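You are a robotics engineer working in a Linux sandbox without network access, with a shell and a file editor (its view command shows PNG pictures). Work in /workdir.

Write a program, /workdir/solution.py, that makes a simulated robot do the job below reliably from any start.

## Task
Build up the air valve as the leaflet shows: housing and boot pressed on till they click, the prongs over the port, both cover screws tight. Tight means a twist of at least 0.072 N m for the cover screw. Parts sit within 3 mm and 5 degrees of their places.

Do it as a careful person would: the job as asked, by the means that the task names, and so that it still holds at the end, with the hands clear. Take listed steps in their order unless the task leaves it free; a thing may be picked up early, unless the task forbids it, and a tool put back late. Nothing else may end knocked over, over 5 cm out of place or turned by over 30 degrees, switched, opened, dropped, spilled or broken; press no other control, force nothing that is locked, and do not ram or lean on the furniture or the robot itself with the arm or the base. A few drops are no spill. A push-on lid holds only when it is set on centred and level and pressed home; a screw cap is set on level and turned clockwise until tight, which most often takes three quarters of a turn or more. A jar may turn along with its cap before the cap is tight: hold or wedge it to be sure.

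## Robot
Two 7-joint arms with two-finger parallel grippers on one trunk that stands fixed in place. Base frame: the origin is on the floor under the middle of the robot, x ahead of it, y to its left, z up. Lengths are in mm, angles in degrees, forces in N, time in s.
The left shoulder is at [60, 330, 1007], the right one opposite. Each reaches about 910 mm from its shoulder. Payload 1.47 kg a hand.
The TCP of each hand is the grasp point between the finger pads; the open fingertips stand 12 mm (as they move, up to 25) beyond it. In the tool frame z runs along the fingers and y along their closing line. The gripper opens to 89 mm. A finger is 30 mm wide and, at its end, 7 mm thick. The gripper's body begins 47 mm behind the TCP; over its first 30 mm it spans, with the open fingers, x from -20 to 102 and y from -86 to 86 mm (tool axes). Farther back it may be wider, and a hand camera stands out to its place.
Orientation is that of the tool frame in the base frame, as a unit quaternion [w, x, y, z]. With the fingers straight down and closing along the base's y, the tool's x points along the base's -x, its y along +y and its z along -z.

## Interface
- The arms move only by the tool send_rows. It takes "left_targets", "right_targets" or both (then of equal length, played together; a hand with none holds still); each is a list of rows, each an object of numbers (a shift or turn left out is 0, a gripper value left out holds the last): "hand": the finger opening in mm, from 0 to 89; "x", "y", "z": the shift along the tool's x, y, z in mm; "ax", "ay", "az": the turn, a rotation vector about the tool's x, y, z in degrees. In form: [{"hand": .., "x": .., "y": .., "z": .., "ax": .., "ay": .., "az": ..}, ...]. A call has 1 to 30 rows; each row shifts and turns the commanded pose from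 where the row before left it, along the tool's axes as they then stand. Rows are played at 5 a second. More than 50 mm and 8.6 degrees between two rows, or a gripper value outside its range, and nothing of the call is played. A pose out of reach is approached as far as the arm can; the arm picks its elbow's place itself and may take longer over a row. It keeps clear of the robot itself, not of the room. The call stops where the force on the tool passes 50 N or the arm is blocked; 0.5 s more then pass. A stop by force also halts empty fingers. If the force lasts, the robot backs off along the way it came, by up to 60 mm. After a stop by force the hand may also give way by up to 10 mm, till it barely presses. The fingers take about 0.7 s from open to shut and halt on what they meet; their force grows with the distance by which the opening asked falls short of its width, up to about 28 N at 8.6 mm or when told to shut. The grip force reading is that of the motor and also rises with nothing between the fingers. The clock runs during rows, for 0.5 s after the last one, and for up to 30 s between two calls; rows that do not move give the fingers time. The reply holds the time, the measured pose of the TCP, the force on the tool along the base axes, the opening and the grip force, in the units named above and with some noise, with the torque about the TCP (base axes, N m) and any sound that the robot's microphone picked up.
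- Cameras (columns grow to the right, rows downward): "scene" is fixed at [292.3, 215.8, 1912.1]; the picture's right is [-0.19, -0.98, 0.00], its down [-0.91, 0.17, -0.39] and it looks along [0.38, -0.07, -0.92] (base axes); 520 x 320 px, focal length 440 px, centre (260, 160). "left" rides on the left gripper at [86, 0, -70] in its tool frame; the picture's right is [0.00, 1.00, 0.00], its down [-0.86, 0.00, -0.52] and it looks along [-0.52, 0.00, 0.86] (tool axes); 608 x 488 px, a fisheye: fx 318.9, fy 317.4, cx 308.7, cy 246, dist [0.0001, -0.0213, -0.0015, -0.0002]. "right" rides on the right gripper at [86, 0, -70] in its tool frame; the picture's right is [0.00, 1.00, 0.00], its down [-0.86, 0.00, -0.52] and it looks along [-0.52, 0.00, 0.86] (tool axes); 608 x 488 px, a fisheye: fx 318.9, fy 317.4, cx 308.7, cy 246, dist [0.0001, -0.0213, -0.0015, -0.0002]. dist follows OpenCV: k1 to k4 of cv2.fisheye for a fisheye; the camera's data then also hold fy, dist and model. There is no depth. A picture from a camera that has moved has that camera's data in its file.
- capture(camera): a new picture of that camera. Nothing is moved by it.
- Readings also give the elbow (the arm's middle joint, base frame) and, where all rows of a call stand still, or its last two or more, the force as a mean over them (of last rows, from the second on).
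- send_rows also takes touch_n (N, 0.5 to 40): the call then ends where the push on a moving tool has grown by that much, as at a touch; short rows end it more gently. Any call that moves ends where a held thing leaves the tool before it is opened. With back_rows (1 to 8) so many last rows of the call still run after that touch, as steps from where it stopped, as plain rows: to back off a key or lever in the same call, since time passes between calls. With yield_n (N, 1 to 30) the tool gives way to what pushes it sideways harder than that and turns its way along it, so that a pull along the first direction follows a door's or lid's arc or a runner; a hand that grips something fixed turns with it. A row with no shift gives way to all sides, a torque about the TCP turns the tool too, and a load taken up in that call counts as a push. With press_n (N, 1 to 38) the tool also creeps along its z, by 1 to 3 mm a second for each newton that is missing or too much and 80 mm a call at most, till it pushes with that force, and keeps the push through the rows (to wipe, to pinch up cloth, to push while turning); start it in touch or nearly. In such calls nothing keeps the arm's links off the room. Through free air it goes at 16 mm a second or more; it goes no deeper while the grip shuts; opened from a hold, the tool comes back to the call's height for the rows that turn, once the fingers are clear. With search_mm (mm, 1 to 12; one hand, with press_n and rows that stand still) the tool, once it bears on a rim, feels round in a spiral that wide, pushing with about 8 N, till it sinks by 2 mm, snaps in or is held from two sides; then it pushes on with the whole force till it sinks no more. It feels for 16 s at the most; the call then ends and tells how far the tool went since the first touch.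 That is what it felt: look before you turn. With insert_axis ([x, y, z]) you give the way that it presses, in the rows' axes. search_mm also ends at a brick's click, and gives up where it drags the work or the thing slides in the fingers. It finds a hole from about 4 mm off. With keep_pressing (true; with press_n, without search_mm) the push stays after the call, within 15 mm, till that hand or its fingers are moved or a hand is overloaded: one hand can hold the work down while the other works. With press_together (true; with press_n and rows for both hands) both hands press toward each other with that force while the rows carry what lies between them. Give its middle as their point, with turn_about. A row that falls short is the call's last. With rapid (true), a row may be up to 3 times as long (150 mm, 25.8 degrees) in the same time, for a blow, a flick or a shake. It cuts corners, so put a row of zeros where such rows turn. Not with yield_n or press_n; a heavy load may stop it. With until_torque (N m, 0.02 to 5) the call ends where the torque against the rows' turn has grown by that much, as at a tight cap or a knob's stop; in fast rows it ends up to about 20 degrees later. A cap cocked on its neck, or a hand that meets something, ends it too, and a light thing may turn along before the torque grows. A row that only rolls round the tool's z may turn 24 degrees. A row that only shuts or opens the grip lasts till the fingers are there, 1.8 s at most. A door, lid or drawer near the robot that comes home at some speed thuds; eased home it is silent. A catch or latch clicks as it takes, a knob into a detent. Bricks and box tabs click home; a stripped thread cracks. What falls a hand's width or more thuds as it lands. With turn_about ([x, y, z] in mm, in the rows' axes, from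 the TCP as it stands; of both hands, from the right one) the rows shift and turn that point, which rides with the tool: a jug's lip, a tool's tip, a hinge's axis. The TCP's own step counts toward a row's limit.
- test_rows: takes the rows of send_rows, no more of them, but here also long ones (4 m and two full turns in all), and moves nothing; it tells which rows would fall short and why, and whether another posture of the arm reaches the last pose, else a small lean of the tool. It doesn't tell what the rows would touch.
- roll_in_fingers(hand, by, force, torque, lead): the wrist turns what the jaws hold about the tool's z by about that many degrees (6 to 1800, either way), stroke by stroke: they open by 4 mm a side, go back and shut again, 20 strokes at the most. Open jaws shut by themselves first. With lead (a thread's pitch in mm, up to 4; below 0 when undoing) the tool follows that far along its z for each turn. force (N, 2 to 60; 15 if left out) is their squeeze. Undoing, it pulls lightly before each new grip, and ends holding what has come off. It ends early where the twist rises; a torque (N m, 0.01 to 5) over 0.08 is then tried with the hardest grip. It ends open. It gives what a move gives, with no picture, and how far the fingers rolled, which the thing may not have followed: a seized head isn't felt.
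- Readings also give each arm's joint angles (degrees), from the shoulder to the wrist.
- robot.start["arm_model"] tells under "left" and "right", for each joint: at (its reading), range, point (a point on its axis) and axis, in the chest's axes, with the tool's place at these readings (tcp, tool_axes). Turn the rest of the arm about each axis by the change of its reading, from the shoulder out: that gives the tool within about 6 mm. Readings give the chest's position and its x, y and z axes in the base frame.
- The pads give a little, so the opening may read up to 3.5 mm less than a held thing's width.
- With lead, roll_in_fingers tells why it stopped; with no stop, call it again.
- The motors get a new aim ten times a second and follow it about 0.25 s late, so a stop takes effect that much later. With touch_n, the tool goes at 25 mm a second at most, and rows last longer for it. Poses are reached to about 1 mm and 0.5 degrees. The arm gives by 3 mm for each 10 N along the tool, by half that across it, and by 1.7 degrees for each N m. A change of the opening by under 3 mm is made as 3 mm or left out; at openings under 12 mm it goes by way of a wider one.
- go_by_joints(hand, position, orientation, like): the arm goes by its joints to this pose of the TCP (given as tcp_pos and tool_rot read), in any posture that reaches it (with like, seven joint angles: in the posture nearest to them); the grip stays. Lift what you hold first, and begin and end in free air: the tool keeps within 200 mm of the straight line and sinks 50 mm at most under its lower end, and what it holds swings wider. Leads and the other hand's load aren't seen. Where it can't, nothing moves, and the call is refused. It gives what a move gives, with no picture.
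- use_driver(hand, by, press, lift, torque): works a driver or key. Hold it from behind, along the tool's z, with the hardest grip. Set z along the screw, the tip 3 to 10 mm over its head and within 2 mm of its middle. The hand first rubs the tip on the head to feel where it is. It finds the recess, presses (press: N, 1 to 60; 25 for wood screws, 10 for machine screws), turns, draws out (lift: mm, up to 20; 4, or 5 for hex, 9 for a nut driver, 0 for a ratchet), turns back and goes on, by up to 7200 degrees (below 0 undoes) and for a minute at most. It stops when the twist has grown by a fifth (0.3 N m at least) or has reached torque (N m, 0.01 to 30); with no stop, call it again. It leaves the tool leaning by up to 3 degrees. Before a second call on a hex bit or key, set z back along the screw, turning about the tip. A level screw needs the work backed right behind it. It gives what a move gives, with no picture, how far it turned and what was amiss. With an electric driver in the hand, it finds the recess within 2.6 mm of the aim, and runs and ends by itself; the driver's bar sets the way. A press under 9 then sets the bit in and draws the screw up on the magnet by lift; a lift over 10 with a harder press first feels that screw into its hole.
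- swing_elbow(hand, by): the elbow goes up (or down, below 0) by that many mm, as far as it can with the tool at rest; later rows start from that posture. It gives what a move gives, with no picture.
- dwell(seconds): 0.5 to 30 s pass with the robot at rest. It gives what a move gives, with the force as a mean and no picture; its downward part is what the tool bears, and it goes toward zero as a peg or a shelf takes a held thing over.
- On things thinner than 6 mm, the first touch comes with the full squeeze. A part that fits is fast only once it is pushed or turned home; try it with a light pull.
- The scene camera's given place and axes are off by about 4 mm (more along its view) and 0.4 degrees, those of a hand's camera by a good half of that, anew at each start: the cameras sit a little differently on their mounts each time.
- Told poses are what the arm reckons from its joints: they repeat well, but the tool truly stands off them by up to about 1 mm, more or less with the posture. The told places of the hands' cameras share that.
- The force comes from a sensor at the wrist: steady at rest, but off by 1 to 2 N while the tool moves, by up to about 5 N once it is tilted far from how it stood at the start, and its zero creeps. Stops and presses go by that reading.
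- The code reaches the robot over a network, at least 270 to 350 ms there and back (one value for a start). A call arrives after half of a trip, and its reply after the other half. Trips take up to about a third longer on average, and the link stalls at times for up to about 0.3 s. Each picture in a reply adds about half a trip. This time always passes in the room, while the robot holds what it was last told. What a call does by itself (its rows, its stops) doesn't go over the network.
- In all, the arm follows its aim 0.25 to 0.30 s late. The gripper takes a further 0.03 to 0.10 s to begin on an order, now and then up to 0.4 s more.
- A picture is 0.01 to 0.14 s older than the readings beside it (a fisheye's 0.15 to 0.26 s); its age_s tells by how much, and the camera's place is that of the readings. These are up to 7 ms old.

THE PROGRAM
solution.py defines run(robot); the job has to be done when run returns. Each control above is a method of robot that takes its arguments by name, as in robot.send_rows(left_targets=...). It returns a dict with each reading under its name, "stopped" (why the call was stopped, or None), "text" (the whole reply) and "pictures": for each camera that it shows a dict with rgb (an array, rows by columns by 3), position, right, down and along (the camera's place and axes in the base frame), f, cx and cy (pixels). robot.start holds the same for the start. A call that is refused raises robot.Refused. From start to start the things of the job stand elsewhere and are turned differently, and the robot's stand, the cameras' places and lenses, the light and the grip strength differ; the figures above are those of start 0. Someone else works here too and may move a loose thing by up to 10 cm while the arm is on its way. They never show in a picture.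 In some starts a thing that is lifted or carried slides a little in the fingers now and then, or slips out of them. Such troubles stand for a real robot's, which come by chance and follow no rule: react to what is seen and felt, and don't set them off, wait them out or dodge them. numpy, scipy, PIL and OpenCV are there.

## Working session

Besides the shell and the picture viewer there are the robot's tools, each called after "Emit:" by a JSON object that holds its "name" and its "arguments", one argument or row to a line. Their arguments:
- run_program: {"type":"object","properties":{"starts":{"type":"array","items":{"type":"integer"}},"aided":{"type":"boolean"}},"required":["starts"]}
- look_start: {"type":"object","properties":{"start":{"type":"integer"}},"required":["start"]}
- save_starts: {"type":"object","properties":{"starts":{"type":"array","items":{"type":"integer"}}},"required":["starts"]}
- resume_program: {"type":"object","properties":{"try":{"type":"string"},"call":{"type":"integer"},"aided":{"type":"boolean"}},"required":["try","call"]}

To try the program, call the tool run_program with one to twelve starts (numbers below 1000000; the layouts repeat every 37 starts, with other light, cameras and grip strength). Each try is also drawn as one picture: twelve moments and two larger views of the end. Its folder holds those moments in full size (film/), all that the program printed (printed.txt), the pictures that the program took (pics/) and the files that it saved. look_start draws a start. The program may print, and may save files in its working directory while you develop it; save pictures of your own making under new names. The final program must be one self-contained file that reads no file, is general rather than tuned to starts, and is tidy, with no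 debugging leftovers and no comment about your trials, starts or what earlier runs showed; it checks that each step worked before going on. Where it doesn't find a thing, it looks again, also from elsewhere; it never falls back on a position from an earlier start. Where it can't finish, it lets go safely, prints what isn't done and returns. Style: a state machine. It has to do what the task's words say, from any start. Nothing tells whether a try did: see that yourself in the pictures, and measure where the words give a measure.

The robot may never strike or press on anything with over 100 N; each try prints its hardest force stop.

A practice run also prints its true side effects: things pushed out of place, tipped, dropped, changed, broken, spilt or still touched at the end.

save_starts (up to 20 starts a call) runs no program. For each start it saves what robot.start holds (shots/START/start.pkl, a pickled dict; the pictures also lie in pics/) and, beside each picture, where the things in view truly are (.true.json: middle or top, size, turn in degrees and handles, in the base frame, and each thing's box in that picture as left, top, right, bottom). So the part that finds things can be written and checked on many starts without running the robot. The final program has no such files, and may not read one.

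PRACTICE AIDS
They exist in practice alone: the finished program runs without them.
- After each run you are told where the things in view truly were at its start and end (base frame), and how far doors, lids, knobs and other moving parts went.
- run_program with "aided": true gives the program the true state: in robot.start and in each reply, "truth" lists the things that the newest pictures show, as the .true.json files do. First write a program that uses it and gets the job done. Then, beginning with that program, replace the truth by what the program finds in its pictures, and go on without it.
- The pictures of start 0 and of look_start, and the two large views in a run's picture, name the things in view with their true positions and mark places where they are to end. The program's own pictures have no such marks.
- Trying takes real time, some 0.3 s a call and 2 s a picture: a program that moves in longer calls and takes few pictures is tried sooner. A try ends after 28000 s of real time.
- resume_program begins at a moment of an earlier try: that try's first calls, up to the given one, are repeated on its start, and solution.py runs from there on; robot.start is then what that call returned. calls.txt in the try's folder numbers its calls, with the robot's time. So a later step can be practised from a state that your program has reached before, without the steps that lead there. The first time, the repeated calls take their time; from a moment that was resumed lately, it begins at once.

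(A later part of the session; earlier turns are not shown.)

```bash
cd /workdir; cat src/g_plan.py src/b3_parts.py
```

```text
# ------------------------------------------------------------------------------------ planning

CAMERA_PLACE = np.array([86.0, 0.0, -70.0])
BACK_OF_HAND = [(-27, 27, -51, 51, -100, -82), (-32, 32, -50, 50, -122, -100),
                (-38, 38, -48, 48, -150, -122), (-42, 42, -42, 42, -285, -150),
                (-58, 0, -13, 13, -126, -82), (45, 110, -20, 20, -125, -50)]
UNDERSIDE = 48 * unit(lattice([-1, -0.4, 0.4, 1], [-1, -0.4, 0.4, 1], [-0.7]))      # of a link
ABOVE_LOOSE_THINGS = 835.0


@functools.cache
def hand_points(gap):
    """Points close together on the fingers, and far apart on the rest of the hand."""
    boxes = np.vstack([gripper_boxes(gap), BACK_OF_HAND])
    fingers = boxes[:, 5] > -5
    return (np.vstack([box_points(box, 2.5, edges_only=True) for box in boxes[fingers]]),
            np.vstack([box_points(box, 12) for box in boxes[~fingers]]))


@functools.cache
def hand_corners(gap):
    boxes = [*gripper_boxes(gap), *BACK_OF_HAND]
    return np.vstack([box_points(box + np.array([1, -1, 0, 0, 1, -1]), 50) for box in boxes])


def lowest_finger(tool, gap):
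    return apply(tool, hand_points(round(gap))[0])[:, 2].min()


def forearm_clearance(arm, relief, tools):
    """How far the wrist and the forearm stay above everything at these poses."""
    back, wrist, forearm = arm.wrist(tools)
    spine = [(back + wrist) / 2] + [wrist - along * forearm for along in range(0, 200, 45)]
    points = np.stack(spine, -2)[..., None, :] + UNDERSIDE
    return (points[..., 2] - relief.height(points, 16)).min((-1, -2))


def crowding(relief, tools, gaps, sink):
    """How tight it is for the hand at these poses; infinite where it runs into something."""
    cost = np.zeros(len(tools))
    for kind, margin, penalty in ((0, 0, np.inf), (1, 1, np.inf), (0, 1, 5.0), (1, 3, 5.0),
                                  (0, 3, 1.5), (0, 6, 0.5), (1, 6, 2.0), (1, 16, 1.0)):
        points = np.vstack([hand_points(round(gap))[kind] for gap in gaps])
        left = np.flatnonzero(np.isfinite(cost))
        cost[left[relief.clearance(tools[left], points, margin) < 3 * kind - sink]] += penalty
    return cost


def cheapest(arm, relief, tools, costs, gaps, rise, sink):
    """The index and the whole cost of the best of the tool poses; the arm can also rise there."""
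    best, order = (None, np.inf), np.flatnonzero(tools[:, 2, 2] < 0.1)
    order = order[relief.clearance(tools[order], hand_corners(round(max(gaps))), 0) > -sink]
    if not len(order):
        return best
    costs = (np.zeros(len(tools)) + costs)[order] + arm.effort_of_lift(tools[order], rise)
    costs[forearm_clearance(arm, relief, tools[order]) < 8] = np.inf
    for batch in np.array_split(np.argsort(costs), 1 + len(costs) // 12):
        batch = batch[costs[batch] < best[1]]
        if not len(batch):
            break
        total = costs[batch] + crowding(relief, tools[order[batch]], gaps, sink)
        if total.min() < best[1]:
            best = (order[batch[total.argmin()]], total.min())
    return best


def turns_from(tools, other):
    """By how many degrees each of the poses is turned against the other."""
    trace = np.sum(tools[:, :3, :3] * other[:3, :3], (1, 2))
    return np.degrees(np.arccos(np.clip((trace - 1) / 2, -1, 1)))


def flipped(shape):
    return pose(shape.height * UP, turn([180, 0, 0]))


def spun(place, step):
    """The pose turned about its own axis, in steps that begin with its y axis level."""
    level = bearing(np.cross(place[2, :3], UP)) if tilt_of(place) % 180 > 1 else 0
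    return np.array([place @ pose(rotation=turn((spin + level + 90) * UP))
                     for spin in range(0, 360, step)])


@dataclass
class Plan:
    """How a part gets from where it lies to its seat, or to a better place to take it from."""
    arm: Arm
    site: Site | Pinch
    hold: np.ndarray            # the part's pose in the tool's frame
    cost: float
    pick: np.ndarray = None     # the tool's pose at the grasp
    opening: float = 0.0
    goal: np.ndarray = None     # the part's pose when it is let go
    final: bool = False

    @property
    def target(self):
        return self.goal @ inverse(self.hold)

    @property
    def holding(self):
        """Whether the closed fingers still have the part between them."""
        site = self.site
        least, most = (site.ask + 1, site.width + 10) if isinstance(site, Pinch) else (
            site.ask - 1 if site.ask else site.width - 4.5, site.width + 3)
        return least < self.arm.gap < most and not self.arm.dropped


def best_of(plans, complete, within=-0.2):
    """The plans completed, the cheapest first; those much dearer than that one are left out."""
    done, least = [], np.inf
    for plan in sorted(filter(None, plans), key=lambda plan: plan.cost):
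        if plan.cost > least + within:
            break
        if plan := complete(plan):
            done.append(plan)
            least = min(least, plan.cost)
    return sorted(done, key=lambda plan: plan.cost)


class Planner:
    """Chooses arm, grasp and goal for a part, against a relief of everything else."""

    DEAD_END = 30.0     # the cost of a resting place from which the part cannot be fitted at once

    def __init__(self, part, seat, relief, arms):
        self.part, self.seat, self.relief, self.arms = part, seat, relief, arms
        self.grasps = [Plan(arm, site, inverse(tool), min(rank, 2 + rank / 3) + cost)
                       for rank, site in enumerate(part.sites)
                       for tool, cost in site.tools(part.shape) for arm in arms]

    def poses_like(self, place, step=10):
        """All poses of the part that look the same as this one."""
        return spun(place, step) if self.part.shape.round else place[None]

    def starts(self, place, skews=()):
        """The poses that the part can be taken to have, once the pads have closed on it."""
        poses, centre = self.poses_like(place), apply(place, self.part.shape.centre)
        if skews:
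            return np.array([turned(start, skew * UP, centre)
                             for start in poses if abs(start[2, 1]) < 0.2 for skew in skews])
        return np.vstack([poses, poses @ flipped(self.part.shape)] if self.part.reversible
                         else [poses])

    def taking(self, plan, starts):
        """The plan, completed with the best way to take the part; None if there is none."""
        tools, width, best = starts @ inverse(plan.hold), plan.site.width, None
        costs = sum(3 * np.clip(1 - turns_from(tools, failed) / 50, 0, 1)
                    for failed in self.part.shunned)
        for room, least, penalty in ((1.5, 12, 5), (5, 14, 0), (2.6, 14, 2)):
            opening = max(width + 2 * room, least)
            index, cost = cheapest(plan.arm, self.relief, tools, plan.cost + costs + penalty,
                                   (width, opening), 12, 1.0)
            if index is not None and (not best or cost < best.cost):
                best = replace(plan, pick=tools[index], opening=opening, cost=cost)
            if not best or best.cost < plan.cost + 2:
                break
        return best

    def toward(self, plan, goals, costs, rise, sink):
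        """The plan, completed with the best of the goals; None if the hand can take none."""
        index, cost = cheapest(plan.arm, self.relief, goals @ inverse(plan.hold), plan.cost + costs,
                               (plan.site.width + 2,), rise, sink)
        return None if index is None else replace(plan, goal=goals[index], cost=cost)

    def to_seat(self, plan, near=None):
        """The plan, completed with the seat; with `near`, the tool stays close to that pose."""
        goals = self.poses_like(self.seat, 5)
        costs = 0.0 if near is None else turns_from(goals @ inverse(plan.hold), near) / 10
        plan = self.toward(plan, goals, costs, self.part.lead_in, self.part.leeway - 0.5)
        return plan and replace(plan, final=True)

    def fittings(self):
        return [self.to_seat(plan) for plan in self.grasps if isinstance(plan.site, Site)]

    def direct(self, place):
        """The best plan that takes the part from this place straight to its seat."""
        taking = functools.partial(self.taking, starts=self.starts(place))
        return next(iter(best_of(self.fittings, taking)), None)

    def rests(self):
        """Poses in which to let the part go on a free spot, and what fitting it then costs."""
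        shape, goals, costs = self.part.shape, [], []
        yaws = [0] if shape.round else range(0, 360, 20)
        for rank, spot in enumerate(self.relief.free_spots(min(shape.radius, 36) + 3, 5)):
            onward = {}
            for tilt in set(self.part.rests.values()):
                plans = [self.direct(shifted(s, spot)) for s in stances(shape, [tilt], yaws, 20)]
                dear = [plan.cost if plan else self.DEAD_END for plan in plans]
                onward[tilt] = ndimage.uniform_filter1d(np.array(dear), 3, mode="wrap")
            for tilt, rest in self.part.rests.items():
                for stance, cost in zip(stances(shape, [tilt], yaws, 20),
                                        itertools.cycle(onward[rest])):
                    place = shifted(stance, spot)
                    if self.relief.clearance(place, shape.skin, 5) > -1:
                        goals.append(self.poses_like(place, 10 if rest == 0 else 90))
                        costs += [cost + 0.5 * rank + abs(tilt - rest) / 8] * len(goals[-1])
        return np.vstack(goals or [np.zeros((0, 4, 4))]), np.array(costs)

    def to_rest(self, plan):
        """The plan, completed with a free spot to put the part down on."""
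        goals, costs = self.rests
        nearness = np.linalg.norm((goals - plan.pick @ plan.hold)[:, :2, 3], axis=1) < 50
        return self.toward(plan, goals, costs + 10 * nearness * (costs >= self.DEAD_END), 15, 1.0)

    def relay(self):
        """The best plan that takes the part to a free spot."""
        starts = {site: self.starts(self.part.place, site.skews) for site in self.part.sites}
        takings = best_of(self.grasps, lambda plan: self.taking(plan, starts[plan.site]), 5)
        return next(iter(best_of(takings, self.to_rest)), None)

    def plan(self, dearest=9.0):
        """A plan straight to the seat or, where that is awkward, one by way of a free spot."""
        direct = self.direct(self.part.place)
        if direct and direct.cost < dearest:
            return direct
        relay = self.relay()
        return relay if relay and (not direct or relay.cost < direct.cost - 1) else direct

    def drag(self, arm, with_screw):
        """The cost and the tool poses of a stroke that draws a screw out to the arm's side.

        The shut fingers come down beyond its head, as far as the relief `with_screw` lets them.
        """
        head, way = apply(self.part.place, [0, 0, 16]), arm.side * with_screw.board[:3, 1]
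        blades, costs, tips = [], [], hand_points(0)[0][hand_points(0)[0][:, 2] > 10]
        for lean, toward, twist in lattice(span(10, 55, 3), span(20, 90, 5), span(-20, 40, 10)):
            along = turn(lean * np.cross(heading(-arm.side * toward), UP)) @ -UP
            rotation = tool_rotation(along, -arm.side * twist)
            for inset in (2, 5, 9, 16):
                edge = rotation @ [inset - 16, -6.5 * arm.side, tip_length(0)]
                height = self.relief.height(head) - (tips @ rotation[2]).min()
                if height + edge[2] < self.relief.height(head) + 3:
                    blades.append(pose([*(head - edge)[:2], height], rotation))
                    costs.append(15 * abs(rotation[2, 1]) + 12 / inset)
        blades, best = np.array(blades), (np.inf, [])
        for beyond in (15, 10, 6):
            tools = blades - (pose(beyond * way) - np.eye(4))
            lift = -with_screw.clearance(tools, tips, 0)
            tools[:, 2, 3] += lift
            index, cost = cheapest(arm, self.relief, tools, np.where(
                lift < 4.5, costs + 0.5 * lift + 25 / beyond, np.inf), (0,), 8, 0.5)
            if cost < best[0]:
                best, above = (cost, [tools[index]]), lift[index] * UP
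        cost, stroke = best
        for distance in np.arange(5, 110 - (head - with_screw.board[:3, 3]) @ way, 15):
            if stroke:
                tools = blades + (pose(distance * way + above) - np.eye(4))
                turns = turns_from(tools, stroke[-1])
                index, _ = cheapest(arm, self.relief, tools,
                                    np.where(turns < 12, costs + turns / 6, np.inf), (0,), 8, 0.5)
                if index is None:
                    break
                stroke.append(tools[index])
        return cost + 20 / max(len(stroke) - 1, 1e-9), stroke

    def press(self):
        """The arm and the tool's pose with which the fingertips bear on the part at its seat."""
        top = apply(self.part.place, self.part.shape.height * UP)
        seats = self.poses_like(pose([*top[:2], self.seat[2, 3]], self.seat))
        options = [(cost + effort, arm, tool)
                   for grasp, cost in self.part.press.tools(self.part.shape)
                   for arm in self.arms
                   for tool, effort in zip(seats @ grasp, arm.effort_of_lift(seats @ grasp, 8))]
        return min(options, key=lambda option: option[0])[1:]


def lookouts(arm, relief, points, count):
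    """Tool poses from which the arm's camera sees the points well, from different sides."""
    centre = points.mean(0)
    outward, tools, costs = arm.outward(centre), [], []
    for distance, (lean, aside), twist in itertools.product(
            (75, 105, 135, 175, 220), [(0, 0), (10, 0), (20, 0), (30, 0), (40, 0), (30, 50),
                                       (30, -50)], range(-120, 121, 20)):
        along = turn(lean * np.cross(heading(bearing(outward) + aside), UP)) @ -UP
        tools.append(pose(centre - distance * along,
                          tool_rotation(along, bearing(outward) + twist)))
        costs.append(distance / 40 + abs(aside) / 50)
    tools = np.array(tools)
    costs = costs + arm.effort(tools)
    fingers, rest = hand_points(round(OPEN))
    costs[relief.clearance(tools, np.vstack([fingers[::3], rest]), 16) < 12] = np.inf
    eyes = tools[:, :3, :3] @ CAMERA_PLACE + tools[:, :3, 3]
    for i in np.flatnonzero(np.isfinite(costs)):
        costs[i] += 6 * relief.hides(points, eyes[i]).mean()
    sights, chosen = unit(eyes - centre), []
    while len(chosen) < count and np.isfinite(costs.min()):
        best = costs.argmin()
        chosen.append(tools[best])
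        costs += 4 * np.clip(1 - angles(sights, sights[best]) / 42, 0, 1)
        costs += abs(arm.twist(tools) - arm.twist(tools[best])) / 200
    return chosen


def route(arm, relief, goal, gap, load):
    """Poses over the hand and over the goal between which it and its load clear everything."""
    points = np.vstack([load, *(group[::2] for opening in {round(arm.gap), round(gap)}
                                for group in hand_points(opening))])
    ends, distance = np.array([arm.aim, goal]), np.linalg.norm((goal - arm.aim)[:2, 3])
    small = distance < 12 and turns_from(ends, goal)[0] < 12
    margin, needed = (1, min(3, relief.clearance(ends, points, 1).min() - 1)) if small else (10, 9)
    lowest = ends[:, 2, 3].min()
    if distance > 50:
        lowest = max(lowest, ABOVE_LOOSE_THINGS - (ends[:, 2, :3] @ points.T).min())
    for height in np.arange(lowest, lowest + 350, 20):
        up, over = (arm.leaned(raised(end, max(height - end[2, 3], 0)), -1.0) for end in ends)
        across = [arm.leaned(tool, -2.0) for tool in (up, *arm.path(up, over, 14))]
        if relief.clearance(np.array(across), points, margin).min() >= needed:
            return up, over
    raise Trouble("no free way was found")

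# --------------------------------------------------------------------------------------- parts

TIP_GAPS, TIP_LENGTHS = [0, 12, 30, 50, 70, 89], [25.1, 25.8, 25.6, 23.5, 19.5, 12.8]
SCREW_LIES = 80.7           # its tilt on a level surface


def tip_length(gap):
    """How far the fingertips stand beyond the TCP."""
    return float(np.interp(gap, TIP_GAPS, TIP_LENGTHS))


@dataclass(frozen=True)
class Site:
    """A place where the pads can close on a part to fit it, in the part's frame."""
    width: float
    low: float                  # the height that the lowest corner of the pads comes down to
    leans: tuple = (0, 5, 10, 16, 23, 32, 45)       # of the fingers to the part's axis
    offset: tuple = (0, 0)      # for a wall: where it is
    bearings: tuple = ()        # of the pads' faces, where only certain ones will do
    ask: float = 0.0            # the opening asked for; soft parts are not squeezed fully
    skews = ()

    def tools(self, shape):
        """The tool's poses in the part's frame, each with a cost."""
        directions = self.bearings or ([0] if shape.round else range(0, 360, 15))
        for (order, lean), direction, side in itertools.product(enumerate(self.leans), directions,
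                                                                (1, -1)):
            if side > 0 or lean:
                out = heading(direction)
                across = np.cross(UP, out)
                axes = turn(-side * lean * across) @ np.column_stack([out, -across, -UP])
                lead = np.interp(lean, [0, 10, 45], [-13, -6, 0])
                corner = np.append(self.offset, self.low + 3) + side * lead * out
                yield (pose(corner - axes @ [-13 * side, 0, tip_length(self.width) - 3], axes),
                       0.2 * order + 0.3 * (side < 0))


@dataclass(frozen=True)
class Pinch:
    """A point on a part's axis by which it can be moved to a better place, from any side."""
    width: float
    height: float
    depth: float                # how far the pads reach beyond that point
    ask: float = 0.0
    skews: tuple = ()           # a lying screw may be taken askew: the pads turn it as they close

    def tools(self, shape):
        corners = [(side * (16 - inset), cost) for side in (1, -1)
                   for inset, cost in ((self.depth, 0.3), (0.4 * self.depth, 4))]
        for lean, (across, cost) in itertools.product(range(-180, 180, 5), [(0, 0), *corners]):
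            axes = turn([0, lean, 0])
            spot = [across, 0, tip_length(self.width) - self.depth]
            yield pose(self.height * UP - axes @ spot, axes), cost


@dataclass(eq=False)
class Part:
    """A thing on the bench: how it looks, how it is held, and how it goes into the valve."""
    name: str
    shape: Shape
    colours: tuple
    tilts: tuple                # those at which it may be found
    sharpness: float            # how well its outline shows when it is where the fit says
    solidity: float             # the share of its silhouette that has its colours
    sites: tuple = ()           # of Site and Pinch, the best first
    seat: tuple = (0, 0, 0)     # its foot in the finished valve, in the flange's frame
    leeway: float = 2.0         # how far above its seat it may be let go
    lead_in: float = 25.0       # how far above its seat it begins to meet things
    rests: dict = field(default_factory=lambda: {0: 0})     # tilt when put down: tilt at rest
    reversible: bool = False
    snug: bool = False          # it may need a firm push and some feeling round to go in
    press: Site = None          # where the fingertips press it on till it clicks
    place: np.ndarray = None    # where it was last seen
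    fitted: bool = False
    fast: bool = False          # heard to click, or felt to be tight
    presses: int = 0
    setbacks: int = 0
    ruled_out: list = field(default_factory=list)       # spots where it turned out not to be
    shunned: list = field(default_factory=list)         # tool poses of grasps that failed

    @property
    def cloud(self):
        return apply(self.place, self.shape.skin)


STANDS_OR_LIES = {0: 0, 14: 0, 90: 90}


def screw(hole):
    askew = [Pinch(width, height, 2.8, skews=(*skews, *(-skew for skew in skews)))
             for width, height, skews in ((9.5, 15.5, (4, 8)), (12, 15, (12, 16, 20)),
                                          (16, 14, (25, 30, 35, 40)), (9.5, 8, (4, 8, 12)),
                                          (18.5, 12, (45, 50, 55, 60, 65)),
                                          (19.5, 9, (70, 75, 80, 85, 90)))]
    return Part("cover screw", SCREW, ("steel",), (0, 25, SCREW_LIES, 180), 0.36, 0.55,
                (Site(8.4, 12.3, (SCREW_LIES, 0, 10, 20, 35, 50, 65)), Pinch(8.4, 16, 3.2),
                 Pinch(3.8, 8, 2.6), *askew),
                (*hole, 46.4), 2.1, 14, dict.fromkeys((SCREW_LIES, 60, 100, 120), SCREW_LIES))


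def parts_in_order():
    """The parts in the order of the leaflet."""
    slight = (0, 5, 10, 16, 23)
    walls = [Site(width, 43.5, (0, 12, 20, 28, 36), tuple(radius * heading(at)[:2]),
                  (at + 90, at + 270))
             for at, radius, width in ((180, 34, 13.6), (221, 34, 13.6), (139, 34, 13.6),
                                       (35, 35.3, 16.2), (-35, 35.3, 16.2))]
    return [
        Part("inlet spring", INLET_SPRING, ("green",), (0, 25, 90), 0.42, 0.8,
             (Site(24.6, 21, (42, 50)), Pinch(24.6, 16, 7)),
             (0, 0, -41.5), 18.0, 46, STANDS_OR_LIES, reversible=True),
        Part("inlet poppet", POPPET, ("rubber", "brass"), (0, 30, 65, 125), 0.55, 0.7,
             (Site(12, 24, (10, 0, 20, 30)), Pinch(12, 29, 5)),
             (0, 0, -25.5), 4.0, 30),
        Part("fibre gasket", GASKET, ("red",), (0, 12), 0.55, 0.7,
             (Site(63.9, -2, slight), Site(63.9, 0.2, (0, 5))),
             (0, 0, 0.3), 3.5, 8, reversible=True),
        Part("piston housing", HOUSING, ("steel",), (0, 12, 24), 0.5, 0.75,
             (Site(13.6, 42.4, (0, 6, 12), (-34, 0), (90, 270)),
              Site(21.8, 42.4, (0, 6, 12), (38.1, 0), (90, 270)), *walls),
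             (0, 0, -4.5), 2.4, 24, press=Site(76, HOUSING.height, slight, bearings=(0, 180))),
        Part("piston spring", PISTON_SPRING, ("red",), (0, 25, 90), 0.42, 0.8,
             (Site(29.9, 23, (5, 0, 10, 16)), Site(29.9, 26, (10, 16)), Pinch(29.9, 19, 7)),
             (0, 0, -7.5), 17.0, 62, STANDS_OR_LIES, reversible=True, snug=True),
        Part("valve piston", PISTON, ("steel",), (0, 30), 0.6, 0.8,
             (Site(14, 33, (5, 0, 10, 16, 23, 32)),), (0, 0, 15.5), 4.5, 40),
        Part("rubber buffer", BUFFER, ("rubber",), (0, 25, 90), 0.65, 0.8,
             (Site(33, 3, ask=29), Pinch(33, 6.5, 5, ask=29)),
             (0, 0, 39.5), 9.0, 27, {0: 0, 25: 0}, reversible=True, snug=True),
        Part("thrust ring", RING, ("brass",), (0, 15), 0.6, 0.8,
             (Site(38, -1.5, slight), Site(38, 0.5, (0, 5, 10))),
             (0, 0, 53.5), 3.5, 13, reversible=True),
        Part("top cover", COVER, ("brown",), (0, 13), 0.47, 0.8,
             (Site(51.3, 10.5, slight),), (0, 0, 46.5), 2.2, 20),
        *map(screw, SCREW_HOLES),
        Part("plunger", PLUNGER, ("steel",), (0, 90), 0.35, 0.35,
             (Site(11.5, 24), Site(11.5, 20, (50, 60, 70, 80, 90)), Pinch(11.5, 18, 4)),
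             (0, 0, 61.3), 5.0, 21, {90: 90}, reversible=True, snug=True),
        Part("dust boot", BOOT, ("rubber",), (0, 30, 90, 125, 180), 0.55, 0.8,
             (Site(31, 2.5, ask=28), Site(31, 1, (50, 60, 70, 80, 90), ask=28),
              Pinch(31, 5.5, 4.5, ask=28)),
             (0, 0, 68.4), 4.5, 35, {0: 0, 30: 0, 90: 90, 125: 125}, snug=True,
             press=Site(15, BOOT.height, slight))]


def screwdriver():
    return Part("screwdriver", DRIVER, ("brass", "rubber"), (86,), 0.45, 0.6)
```

```bash
cd /workdir; cat dev/wrap.py; cat dev/lg.sh; awk '/^#/{p=($2=="TIGHTEN")} p' runs/038_start53/log.txt | cut -c1-260 | head -90
```

```text
# ---- dev wrapper
import pickle,base64,time,traceback,builtins
np.set_printoptions(precision=1,suppress=True,linewidth=200)
def log(*a):
    with open('log.txt','a') as f: builtins.print(*a,file=f)
def print(*a): log('  !!',*a)
class Spy:
    def __init__(s,robot,n0=0):
        s.r=robot;s.start=robot.start;s.Refused=robot.Refused;s.n=n0;s.truth=[];s.t=robot.start.get('time_s',0);s.shots=[];s.pic=None
    def __getattr__(s,name):
        f=getattr(s.r,name)
        def g(**k):
            try: d=f(**k)
            except s.Refused as e: log('     refused',name,str(e)[:200]);raise
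            s.n+=1;s.t=d.get('time_s',s.t)
            if name=='capture': s.truth=d.get('truth',[]);s.pic=list(d['pictures'].values())[0]
            extra=[l for l in d.get('text','').split('\n') if l and not l.startswith(('left joints allow','right joints allow','left_','right_','time_s','chest','picture','truth','stopped: the force on the tool changed by as much')) and 'changed by as much as was asked' not in l]
            if name!='capture' and extra: log(f'     [{s.n}] {name}:',' | '.join(extra)[:260])
            return d
        return g
J=None
def vs_truth(part,place):
    ts=[t for t in J.robot.truth if t['name'].endswith(part.name)]
    if not ts or place is None: return ''
    c=apply(place,part.shape.centre);t=min(ts,key=lambda t:np.linalg.norm(t['centre']-c))
    return f"TRUE-me {t['centre']-c} tilt {t.get('tilt')}/{tilt_of(place):.0f}"+('' if part.shape.round else f" yaw {t['yaw']}/{bearing(place[:3,0]):.1f}")
def snapshot():
    sc=J.scene;names=[a.name for a in J.arms]
    pl=J.plan and dict(J.plan.__dict__,arm=J.plan.arm.name,site=J.part.sites.index(J.plan.site))
    return dict(n=J.robot.n,arms=[(a.mount,a.zoom,a.aim) for a in J.arms],arm=J.arm.name,plan=pl,surveys=J.surveys,start={k:J.robot.start[k] for k in('arm_model','chest position')},
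        scene=sc and dict(valve=sc.valve,leaflet=LEAF[0],cloth=sc.cloth[::1+len(sc.cloth)//1500].astype(np.float32),things=[{k:v for k,v in t.__dict__.items() if k in KEEP} for t in sc.things],part=J.part and sc.parts.index(J.part)))
LEAF=[None]
KEEP=('place','fitted','setbacks','ruled_out','shunned','fast','presses')
def restore(job,st):
    for a,m in zip(job.arms,st['arms']): a.mount,a.zoom,a.aim=m
    job.arm=job.arms[st['arm']=='right'];job.surveys=st['surveys']
    if st['scene']:
        sc=job.scene=Scene(st['scene']['valve']);sc.cloth=st['scene']['cloth'];LEAF[0]=st['scene'].get('leaflet')
        if LEAF[0] is not None: sc.leaflet=apply(LEAF[0],LEAFLET_STAND)
        for t,d in zip(sc.things,st['scene']['things']): t.__dict__.update(d)
        job.part=sc.parts[st['scene']['part']] if st['scene'].get('part') is not None else sc.due()
    if st['plan']: job.plan=Plan(**dict(st['plan'],arm=job.arms[st['plan']['arm']=='right'],site=job.part.sites[st['plan']['site']] if isinstance(st['plan']['site'],int) else job.part.sites[0]))
STATES=[];CUR=[None]
def wrap_state(name):
    f=getattr(Job,name)
    def g(self):
        CUR[0]=name;STATES.append(dict(snapshot(),state=name));pickle.dump(dict(states=STATES,shots=J.robot.shots),open('data.pkl','wb'))
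        p=self.scene and self.part;t0=time.process_time()
        log(f"#{len(STATES)-1} {name.upper()} {p.name if p else ''} call {J.robot.n} t {J.robot.t:.0f}")
        if STOP and STOP(self,name): return State.DONE
        r=f(self);sc=self.scene
        if name=='orient': log('   valve',sc.valve[:3,3],round(bearing(sc.valve[:3,0]),2),[(a.mount[:3,3],turn_of(a.mount)) for a in self.arms])
        if name=='survey': log('   ',' '.join(f"{t.name.split()[-1]}{'-' if t.place is None else (apply(t.place,t.shape.centre)-sc.board[:3,3])[:2].round().astype(int)}t{0 if t.place is None else tilt_of(t.place):.0f}" for t in sc.things if not t.fitted),'cloth',len(sc.cloth))
        if name in('locate','verify') and p and p.place is not None: log('   at',p.place[:3,3]-(sc.board if name=='locate' else sc.valve)[:3,3],f'tilt {tilt_of(p.place):.1f}',vs_truth(p,p.place))
        if time.process_time()-t0>25: log('   cpu',round(time.process_time()-t0))
        return r
    setattr(Job,name,g)
for _s in State:
    if _s is not State.DONE: wrap_state(_s.name.lower())
def after(owner,name):
    def deco(h):
        f=owner[name] if isinstance(owner,dict) else getattr(owner,name)
        def g(*a,**k):
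            r=f(*a,**k);h(r,*a,**k);return r
        if isinstance(owner,dict): owner[name]=g
        else: setattr(owner,name,g)
        return h
    return deco
@after(Arm,'look')
def _(v,A):
    J.robot.shots.append(dict(n=J.robot.n,state=len(STATES)-1,name=CUR[0],pic={k:x for k,x in J.robot.pic.items() if k!='rgb'},tool=A.tool,gap=A.gap,hand=A.name,truth=J.robot.truth,hold=J.plan and J.plan.hold))
@after(Arm,'feel')
def _(r,A,goal,*a,**k): log('   feel',int(r),'tool-goal',(A.tool-goal)[:3,3],'F',A.force,'gap',A.gap)
@after(Arm,'play')
def _(r,A,poses,gap=None,*a,**k):
    if 'press_n' in k: log('   pressed',k['press_n'],'d',(A.tool-poses[-1])[:3,3],'z',round(A.tool[2,3],2),'F',A.force,'gap',A.gap,'t',round(J.robot.t))
@after(Arm,'push')
def _(r,A,f,*a,**k): log('   eased z',round(A.tool[2,3],2),'F',A.force)
@after(Job,'lower')
def _(r,job,aside,h): log('   lowered',aside[:2],'->',r)
@after(Arm,'roll')
def _(r,A,by,*a,**k):
    if k: log('   roll',by,k,r,A.gap,A.reply[A.name+'_ft_torque'])
@after(Planner,'plan')
@after(Planner,'relay')
def _(pl,P,*a,**k):
    if pl: log(f"   {'seat' if pl.final else 'RELAY'}({pl.arm.name[0]} s{P.part.sites.index(pl.site)} tau{angle(pl.hold[:3,2],-UP):.0f} pt{angle(pl.pick[:3,2],-UP):.0f} tw{twist_of(pl.pick):.0f}>{twist_of(pl.target):.0f} o{pl.opening-pl.site.width:.0f} c{pl.cost:.1f})"+('' if pl.final else f" ->t{tilt_of(pl.goal):.0f} {pl.goal[:2,3]-J.scene.board[:2,3]}"))
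@after(Finder,'examine')
def _(s,F,*a,**k):
    if CUR[0]!='survey': log(f'   examine {F.part.name} f{s.fill:.2f} s{s.sharpness:.2f} u{s.unsupported:.1f} t{tilt_of(s.place):.0f}')
@after(Finder,'refine')
def _(s,F,place,*a,**k):
    if CUR[0]=='pick': log(f'   refine {len(F.views)} f{s.fill:.2f} s{s.sharpness:.2f} d',(s.place-place)[:3,3])
@after(globals(),'pose_in_hand')
def _(r,shape,hold,view,*a,**k): h=r[0];log('   in hand gap',view.gap,round(r[1],2),'gf',view.arm.reply[view.arm.name+'_grasp_force'],'d',apply(h,shape.centre)-apply(hold,shape.centre),turn_of(h@inverse(hold)),vs_truth(J.part,view.tool@h))
@after(globals(),'find_leaflet')
def _(r,*a): LEAF[0]=r
@after(globals(),'calibrate')
def _(r,shape,place,views): log('   calibrate d',(r[0]-place)[:3,3],round(borne_out(r[1]),2))
@after(globals(),'fit')
def _(r,shape,guess,*a,**k):
    if CUR[0]=='verify': log(f'   fit d',(r[0]-guess)[:3,3],'tilt',round(tilt_of(r[0]),1),'q',round(borne_out(r[1]),2),len(r[1]))
def run(robot):
    global J
    st=STATE and pickle.loads(base64.b64decode(STATE))
    if st: robot.start=dict(st['start'],**robot.start)
    J=Job(Spy(robot,st['n'] if st else 0))
    if st:
        restore(J,st);first=State[st['state'].upper()];_o=J.orient
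        def once():
            del J.orient;return first
        J.orient=once
    try: J.run()
    except Exception: log(traceback.format_exc());raise
    finally: pickle.dump(dict(states=STATES,shots=J.robot.shots),open('data.pkl','wb'));log('END t',J.robot.t,'calls',J.robot.n)
#!/bin/bash
# usage: lg.sh runs/NNN_startS [from-pattern] [width]
grep -v 'changed by as much as was asked' $1/log.txt | sed -E 's/; the commanded pose is now the measured one//' | sed -n "/${2:-ORIENT}/,\$p" | cut -c1-${3:-170}
#72 TIGHTEN cover screw call 562 t 1146
   feel 1 tool-goal [-0.4  0.3  2.8] F [-0.3  0.3  1. ] gap 16.5
   pressed 4 d [ 0.2 -0.1  0. ] z 930.3 F [-1.1 -0.1  4.5] gap 16.5 t 1170
   eased z 931.4 F [ 0.2 -0.1  0. ]
     [573] roll_in_fingers: fingers rolled: 755.0 | strokes: 9
   pressed 4 d [-0.3  0.5 -0.1] z 930.4 F [-0.8 -0.4  4. ] gap 14.9 t 1243
   eased z 930.5 F [0.5 0.4 1.1]
     [581] roll_in_fingers: fingers rolled: 446.0 | strokes: 9
   pressed 4 d [-0.2  0.2  0. ] z 930.5 F [-1.1 -0.5  4. ] gap 14.9 t 1313
   eased z 930.5 F [-0.2 -0.2  1.6]
     [589] roll_in_fingers: fingers rolled: 83.0 | strokes: 2 | stopped: the twist at the wrist rose to the torque asked for
   pressed 4 d [-0.1  0.2 -0.1] z 930.4 F [-1.2 -0.5  4.2] gap 14.9 t 1339
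   eased z 930.4 F [-0.1  0.   2.7]
     [598] send_rows: stopped in row 19 (right hand): the torque grew by the amount asked; the commanded pose is now the measured one
   roll 40 {'until_torque': 0.08} stopped in row 19 (right hand): the torque grew by the amount asked; the commanded pose is now the measured one 8.9 [0.04, 0.02, -0.02]
#73 TIGHTEN cover screw call 601 t 1357
   feel 1 tool-goal [ 0.1 -0.4  6. ] F [ 0.1 -0.1  0.4] gap 16.7
   pressed 4 d [0.5 0.2 0. ] z 933.5 F [-0.9 -0.5  4.1] gap 16.7 t 1367
   eased z 935.3 F [0.  0.  0.2]
     [610] roll_in_fingers: fingers rolled: 1070.0 | strokes: 7
   pressed 4 d [-0.1  0.3 -2.5] z 930.6 F [-1.  -0.5  3.4] gap 14.9 t 1439
   eased z 931.6 F [-0.2  0.4  0.3]
     [618] roll_in_fingers: fingers rolled: 900.0 | strokes: 7
   pressed 4 d [ 0.2  0.1 -0.2] z 930.6 F [-1.5 -0.3  4.5] gap 14.3 t 1506
   eased z 931.7 F [0.1 0.2 0.2]
     [626] roll_in_fingers: fingers rolled: 260.0 | strokes: 5 | stopped: the twist at the wrist rose to the torque asked for
   pressed 4 d [ 0.2  0.1 -0.9] z 930.4 F [-1.  -0.4  3.6] gap 14.9 t 1549
   eased z 930.4 F [-0.4 -0.1  2.8]
     [635] send_rows: stopped in row 12 (right hand): the torque grew by the amount asked; the commanded pose is now the measured one
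   roll 40 {'until_torque': 0.08} stopped in row 12 (right hand): the torque grew by the amount asked; the commanded pose is now the measured one 8.9 [-0.07, 0.07, 0.0]
```

```bash
cd /workdir; for s in 41 42 46 51 53 57 64 69; do echo "=== $s"; awk '/^#/{p=($2=="TIGHTEN" || ($2=="VERIFY" && $3=="cover"))} p' runs/038_start$s/log.txt | grep -v 'stops so far\|^   fit d\|eased\|^   roll 40\|pressed' | sed -E 's/; the commanded pose is now the measured one//; s/the twist at the wrist rose to the torque asked for/TWIST/; s/the torque grew by the amount asked/TQ/; s/roll_in_fingers: fingers rolled:/rolled/; s/send_rows: stopped in//' | cut -c1-130; done
```

```text
=== 41
#67 VERIFY cover screw call 563 t 1138
   at [ 1.8 46.  47.1] tilt 0.5 TRUE-me [ 0.1  0.2 -1. ] tilt 0/1
#72 VERIFY cover screw call 630 t 1253
   at [  2.1 -47.   44.8] tilt 0.1 TRUE-me [-0.2  0.2  1.3] tilt 0/0
#73 TIGHTEN cover screw call 636 t 1267
   feel 1 tool-goal [ 0.1 -0.1  3. ] F [-0.7  0.8  1.4] gap 15.5
     [648] rolled 1075.0 | strokes: 8
     [655] rolled 900.0 | strokes: 7
     [663] rolled 204.0 | strokes: 5 | stopped: TWIST
     [679] rolled 17.0 | strokes: 2 | stopped: TWIST
     [688]  row 2 (left hand): TQ
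#74 TIGHTEN cover screw call 691 t 1529
   feel 1 tool-goal [0.1 0.2 6.2] F [ 0.6 -1.3 -0.2] gap 16.4
     [702] rolled 1060.0 | strokes: 7
     [710] rolled 350.0 | strokes: 7
     [715] rolled 900.0 | strokes: 7
     [723] rolled 292.0 | strokes: 7 | stopped: TWIST
     [732]  row 4 (right hand): TQ
=== 42
#57 VERIFY cover screw call 486 t 978
   at [ 2.1 46.8 45.4] tilt 1.5 TRUE-me [-0.1  0.9  0.7] tilt 0/2
#65 VERIFY cover screw call 558 t 1129
   at [  1.9 -46.7  45.2] tilt 2.5 TRUE-me [-1.2  1.4  0.9] tilt 0/2
#66 TIGHTEN cover screw call 565 t 1145
   feel 1 tool-goal [ 0.  -0.   6.3] F [0.  0.2 0.1] gap 15.6
     [574] rolled 1090.0 | strokes: 7
     [582] rolled 900.0 | strokes: 7
     [590] rolled 207.0 | strokes: 5 | stopped: TWIST
     [599]  row 5 (left hand): TQ
#67 TIGHTEN cover screw call 602 t 1350
   feel 1 tool-goal [ 0.1 -0.7  2.9] F [-0.1 -0.3  1. ] gap 16.8
     [612] rolled 969.0 | strokes: 8 | stopped: TWIST
     [621]  row 14 (left hand): TQ
=== 46
=== 51
#68 VERIFY cover screw call 699 t 1350
   at [ 1.5 46.8 45.5] tilt 1.7 TRUE-me [-0.2  0.4  0.4] tilt 0/2
#73 VERIFY cover screw call 737 t 1426
   at [  1.5 -46.3  46.9] tilt 2.2 TRUE-me [-0.1  0.7 -1. ] tilt 0/2
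#74 TIGHTEN cover screw call 743 t 1441
   feel 1 tool-goal [0.4 0.3 6.1] F [0.9 1.3 0.3] gap 15.5
     [750] rolled 744.0 | strokes: 11
     [758] rolled 486.0 | strokes: 11
     [766] rolled 805.0 | strokes: 7 | stopped: TWIST
     [775]  row 2 (left hand): TQ
#75 TIGHTEN cover screw call 778 t 1699
   feel 1 tool-goal [-0.4 -0.7  5.1] F [ 1.3 -0.2  0.6] gap 16.6
     [791] rolled 1060.0 | strokes: 7
     [799] rolled 700.0 | strokes: 8
     [807] rolled 368.0 | strokes: 6 | stopped: the grip shut on nothing
     [816]  row 4 (left hand): TQ
=== 53
#66 VERIFY cover screw call 506 t 1028
   at [ 2.3 46.3 44.8] tilt 2.0 TRUE-me [-0.1  1.1  1.3] tilt 0/2
#71 VERIFY cover screw call 556 t 1132
   at [  1.6 -46.1  44.7] tilt 1.6 TRUE-me [0.2 0.8 1.4] tilt 0/2
#72 TIGHTEN cover screw call 562 t 1146
   feel 1 tool-goal [-0.4  0.3  2.8] F [-0.3  0.3  1. ] gap 16.5
     [573] rolled 755.0 | strokes: 9
     [581] rolled 446.0 | strokes: 9
     [589] rolled 83.0 | strokes: 2 | stopped: TWIST
     [598]  row 19 (right hand): TQ
#73 TIGHTEN cover screw call 601 t 1357
   feel 1 tool-goal [ 0.1 -0.4  6. ] F [ 0.1 -0.1  0.4] gap 16.7
     [610] rolled 1070.0 | strokes: 7
     [618] rolled 900.0 | strokes: 7
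     [626] rolled 260.0 | strokes: 5 | stopped: TWIST
     [635]  row 12 (right hand): TQ
=== 57
#68 VERIFY cover screw call 651 t 1260
   at [ 1.8 45.8 44.7] tilt 1.2 TRUE-me [0.4 0.4 1.4] tilt 0/1
#73 VERIFY cover screw call 697 t 1349
   at [  2.1 -46.7  45.7] tilt 0.3 TRUE-me [0.  1.  0.4] tilt 0/0
#74 TIGHTEN cover screw call 703 t 1362
   feel 1 tool-goal [0.4 0.2 3.2] F [0.2 0.1 0.1] gap 15.9
     [712] rolled 938.0 | strokes: 11
     [720] rolled 290.0 | strokes: 7 | stopped: TWIST
     [729]  row 6 (left hand): TQ
#75 TIGHTEN cover screw call 732 t 1538
   feel 1 tool-goal [-0.7  0.3  2.7] F [-1.   0.   0.8] gap 15.6
     [741] rolled 990.0 | strokes: 9
     [749] rolled 900.0 | strokes: 8
     [757] rolled 233.0 | strokes: 5 | stopped: TWIST
     [763]  row 5 (right hand): TQ
=== 64
#70 VERIFY cover screw call 538 t 1085
   at [ 0.4 46.6 45.3] tilt 2.2 TRUE-me [0.6 0.3 0.9] tilt 0/2
#75 VERIFY cover screw call 603 t 1218
   at [  3.  -46.2  45.3] tilt 2.3 TRUE-me [0.2 0.4 0.9] tilt 0/2
#76 TIGHTEN cover screw call 615 t 1245
   feel 1 tool-goal [0.  0.5 3.7] F [0.3 0.6 1.6] gap 15.6
     [624] rolled 571.0 | strokes: 7 | stopped: TWIST
     [633]  row 10 (left hand): TQ
#77 TIGHTEN cover screw call 636 t 1336
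   feel 1 tool-goal [-0.2  0.1  4.7] F [-1.2 -0.5  0. ] gap 16.4
     [648] rolled 774.0 | strokes: 11
     [656] rolled 565.0 | strokes: 8
     [664] rolled 702.0 | strokes: 7 | stopped: TWIST
     [673]  row 3 (right hand): TQ
=== 69
#90 VERIFY cover screw call 850 t 1722
   at [ 0.  46.8 46.2] tilt 1.1 TRUE-me [-1.1 -0.4 -0.2] tilt 0/1
#107 VERIFY cover screw call 1010 t 2085
   at [  3.9 -46.1  45. ] tilt 3.6 TRUE-me [ 0.6 -0.7  1. ] tilt 0/4
#108 TIGHTEN cover screw call 1025 t 2124
   feel 1 tool-goal [-0.4 -0.2  3.3] F [-1.  -0.8  1.2] gap 14.8
#109 TIGHTEN cover screw call 1046 t 2237
   feel 1 tool-goal [-0.9 -0.1  6.5] F [ 0.4 -0.3  0.8] gap 15.6
```

```bash
cd /workdir; ls runs/038_start53 runs/038_start53/film | head -40; cat dev/lib.py
```

```text
runs/038_start53:
calls.txt
data.pkl
film
film.png
log.txt
pics
printed.txt
solution.py

runs/038_start53/film:
00_0s.png
01_48s.png
02_84s.png
03_162s.png
04_255s.png
05_355s.png
06_558s.png
07_729s.png
08_904s.png
09_1118s.png
10_1431s.png
11_1744s.png
import sys,pickle,time,glob,os
sys.path.insert(0,'/workdir/dev')
os.chdir('/workdir')
for _f in sorted(glob.glob('src/*.py')): exec(compile(open(_f).read(),_f,'exec'))
import vt
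from vt import tile
np.set_printoptions(precision=2,suppress=True,linewidth=170)
class FakeArm:
    def __init__(s,name): s.name=name;s.mount=np.eye(4);s.zoom=1.0
def mkview(s,arms):
    a=arms[s['hand']];a.tool=s['tool'];a.gap=s['gap'];v=View(s['pic'],a);v.name=s.get('name');v.truth=s.get('truth');return v
def load(k,run='011'):
    d=pickle.load(open(f'runs/{run}_start{k}/data.pkl','rb'))
    arms={n:FakeArm(n) for n in('left','right')}
    return [mkview(s,arms) for s in d['shots']],d['truth'],arms
def vcrop(v,c,half,n=300,gamma=.65,draw=(),others=()):
    cam=v.camera;c=np.array(c,float);a=unit(c-cam[:3,3]);r=unit(cam[:3,0]-a*(a@cam[:3,0]));d=np.cross(a,r)
    g=(np.arange(n)-n/2+.5)*2*half/n
    uv=v.project(c+g[None,:,None]*r+g[:,None,None]*d)
    im=cv2.remap(v.rgb,uv,None,cv2.INTER_CUBIC)[...,::-1];im=(255*(im/255.)**gamma).astype(np.uint8).copy()
    for sh,pl in draw:
        e=Edges(v,sh,pl,[o for o in list(others)+list(draw) if o[0] is not sh or o[1] is not pl],3);W=apply(pl,e.points)-cam[:3,3]
        if not len(W): continue
        q=e.match(pl,1.0)[2]
        W=W*(np.linalg.norm(c-cam[:3,3])/(W@a))[:,None]
        for w,s in zip(W,q):
            cv2.circle(im,(int((w@r/half/2*n+n/2-.5)*8),int((w@d/half/2*n+n/2-.5)*8)),7,(0,255,0) if s>.4 else (0,0,255),-1,cv2.LINE_AA,3)
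    return im
def ortho(v,place,z,half,n,c=(0,0)):
    g=(np.arange(n)-n/2+.5)*2*half/n
    P=np.stack([c[0]-g[:,None]+0*g[None],c[1]-g[None]+0*g[:,None],z+0*g[None]*g[:,None]],-1)
    uv=v.project(apply(place,P));return cv2.remap(v.rgb,uv,None,cv2.INTER_CUBIC)[...,::-1].astype(np.float32),v.shows(uv)
def gridded(im,half,step=10,gamma=.65,c=(0,0)):
    im=(255*(np.clip(im,0,255)/255.)**gamma).astype(np.uint8).copy();n=len(im)
    G=np.arange(-(half//step)*step,half+1,step)
    for a in G:
        for b in G: cv2.circle(im,(int((n/2-.5-b*n/2/half)*8),int((n/2-.5-a*n/2/half)*8)),8+8*int(a==0 or b==0),(0,255,0),-1,cv2.LINE_AA,3)
    return im
NAMES={'inlet spring':'INLET_SPRING','piston spring':'PISTON_SPRING','inlet poppet':'POPPET','fibre gasket':'GASKET','valve piston':'PISTON','rubber buffer':'BUFFER','thrust ring':'RING','plunger':'PLUNGER','dust boot':'BOOT','cover screw':'SCREW','piston housing':'HOUSING','top cover':'COVER'}
STARTS=(1,4,5,16,20,32)

def calibrated(k,run='011'):
    V,T,arms=load(k,run)
    B=np.array([t for t in T if t['name']=='valve board'][0]['centre'])
    pl,q=calibrate(FLANGE,pose(B+[5,0,97.5]),[v for v in V if v.name=='body'])
    return V,T,arms,pl,B
def pairs(V):
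    L=[v for v in V if v.truth];return [(L[i].truth,L[i:i+2]) for i in range(0,len(L),2)]
def truth_guesses(t):
    sh=globals()[NAMES[t['name']]];out=[]
    for h in ([0] if t['tilt']==0 else range(0,360,30)):
        R=turn(heading(h)*t['tilt'])@turn(UP*(t['yaw']+90)*(not sh.round))
        out.append(pose(np.array(t['centre'])-R@sh.centre,R))
    return sh,out
def truth_fit(t,vs):
    sh,G=truth_guesses(t)
    R=[fit(sh,g,vs,doubt=(3,3,3,1,1,5) if t['tilt']==0 else (3,3,3,15,15,15),blurs=BLURS[2:]) for g in G]
    p,q=max(R,key=lambda r:r[1].mean());return sh,p,q
def rzmap(items,rmax,z0,z1,res=.25,occl=True):
    rs=np.arange(res*4,rmax,res);zs=np.arange(z1,z0,-res);acc=np.zeros((len(zs),len(rs)));cnt=acc.copy()
    for v,sh,p in items:
        for th in np.arange(0,360,9):
            o=heading(th);P=rs[None,:,None]*o+zs[:,None,None]*UP
            W=apply(p,P);uv=v.project(W);t=unit(v.project(W+.3*(p[:3,:3]@np.cross(UP,o)))-uv);n=t[...,::-1]*[1,-1]
            dx,dy=[v.sample(s,uv,cv2.INTER_CUBIC) for s in v.slopes]
            g=np.linalg.norm(dx*n[...,:1]+dy*n[...,1:],axis=-1)/(v.sample(v.image,uv).mean(-1)+20)
            ok=v.shows(uv);acc+=np.sqrt(g)*ok;cnt+=ok
    return acc/np.maximum(cnt,1),rs,zs
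def rzimg(m,rs,zs,sh,S=3):
    m=m-cv2.GaussianBlur(m,(0,0),8)*.7
    im=np.clip((m-np.percentile(m,5))/(m.max()-np.percentile(m,5)),0,1);im=cv2.applyColorMap((im*255).astype(np.uint8),cv2.COLORMAP_INFERNO)
    im=cv2.resize(im,None,fx=S,fy=S,interpolation=cv2.INTER_CUBIC);res=rs[1]-rs[0]
    f=lambda r,z:(int(((r-rs[0])/res+.5)*S),int(((zs[0]-z)/res+.5)*S))
    if len(sh.profile): cv2.polylines(im,[np.array([f(*q) for q in sh.profile])],True,(0,255,0),1)
    for r in range(0,int(rs[-1]),5): cv2.putText(im,str(r),(f(r,0)[0],12),0,.4,(255,255,255));cv2.line(im,(f(r,0)[0],0),(f(r,0)[0],20),(255,255,255))
    for z in range(int(zs[-1])//5*5,int(zs[0]),5): cv2.putText(im,str(z),(0,f(0,z)[1]),0,.4,(255,255,255));cv2.line(im,(0,f(0,z)[1]),(20,f(0,z)[1]),(255,255,255))
    return im
def hcat(ims):
    H=max(i.shape[0] for i in ims);return np.hstack([np.pad(i,((0,H-i.shape[0]),(0,6),(0,0))) for i in ims])
def vcat(ims):
    H=max(i.shape[1] for i in ims);return np.vstack([np.pad(i,((0,6),(0,H-i.shape[1]),(0,0))) for i in ims])
def cached(k):
    D=pickle.load(open('dev/fits.pkl','rb'))[k];V,T,arms=load(k)
    for n,a in arms.items(): a.mount,a.zoom=D['arms'][n]
    return V,T,arms,D['valve'],D['B'],D['P']
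def load_run(run):
    """states and views of a run made with the dev wrapper"""
    d=pickle.load(open(f'runs/{run}/data.pkl','rb'));pngs=sorted(glob.glob(f'runs/{run}/pics/*.png'),key=lambda f:int(os.path.basename(f).split('_')[0]))[-len(d['shots']):]
    for s,f in zip(d['shots'],pngs): s['png']=f
    return d
class FR:
    start=pickle.load(open('shots/0/start.pkl','rb'));Refused=RuntimeError
def job_at(d,i):
    st=d['states'][i];job=Job(FR)
    for a,m in zip(job.arms,st['arms']): a.mount,a.zoom,a.aim=m;a.tool=a.aim
    job.arm=job.arms[st['arm']=='right']
    if st['scene']:
        sc=job.scene=Scene(st['scene']['valve']);sc.cloth=st['scene']['cloth']
        if st['scene'].get('leaflet') is not None: sc.leaflet=apply(st['scene']['leaflet'],LEAFLET_STAND)
        for t,x in zip(sc.things,st['scene']['things']): t.__dict__.update(x)
        job.part=sc.parts[st['scene']['part']] if st['scene'].get('part') is not None else sc.due()
    if st['plan']: job.plan=Plan(**dict(st['plan'],arm=job.arms[st['plan']['arm']=='right'],site=job.part.sites[st['plan']['site']] if isinstance(st['plan']['site'],int) else job.part.sites[0]))
    return job
def view_of(job,s):
    a=job.arms[s['hand']=='right'];a.tool,a.gap=s['tool'],s['gap'];v=View(dict(s['pic'],rgb=cv2.imread(s['png'])[...,::-1].copy()),a);v.truth=s['truth'];return v
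def true_of(s,name,near):
    ts=[t for t in s['truth'] if t['name']==name];return min(ts,key=lambda t:np.linalg.norm(t['centre']-near)) if ts else None
```

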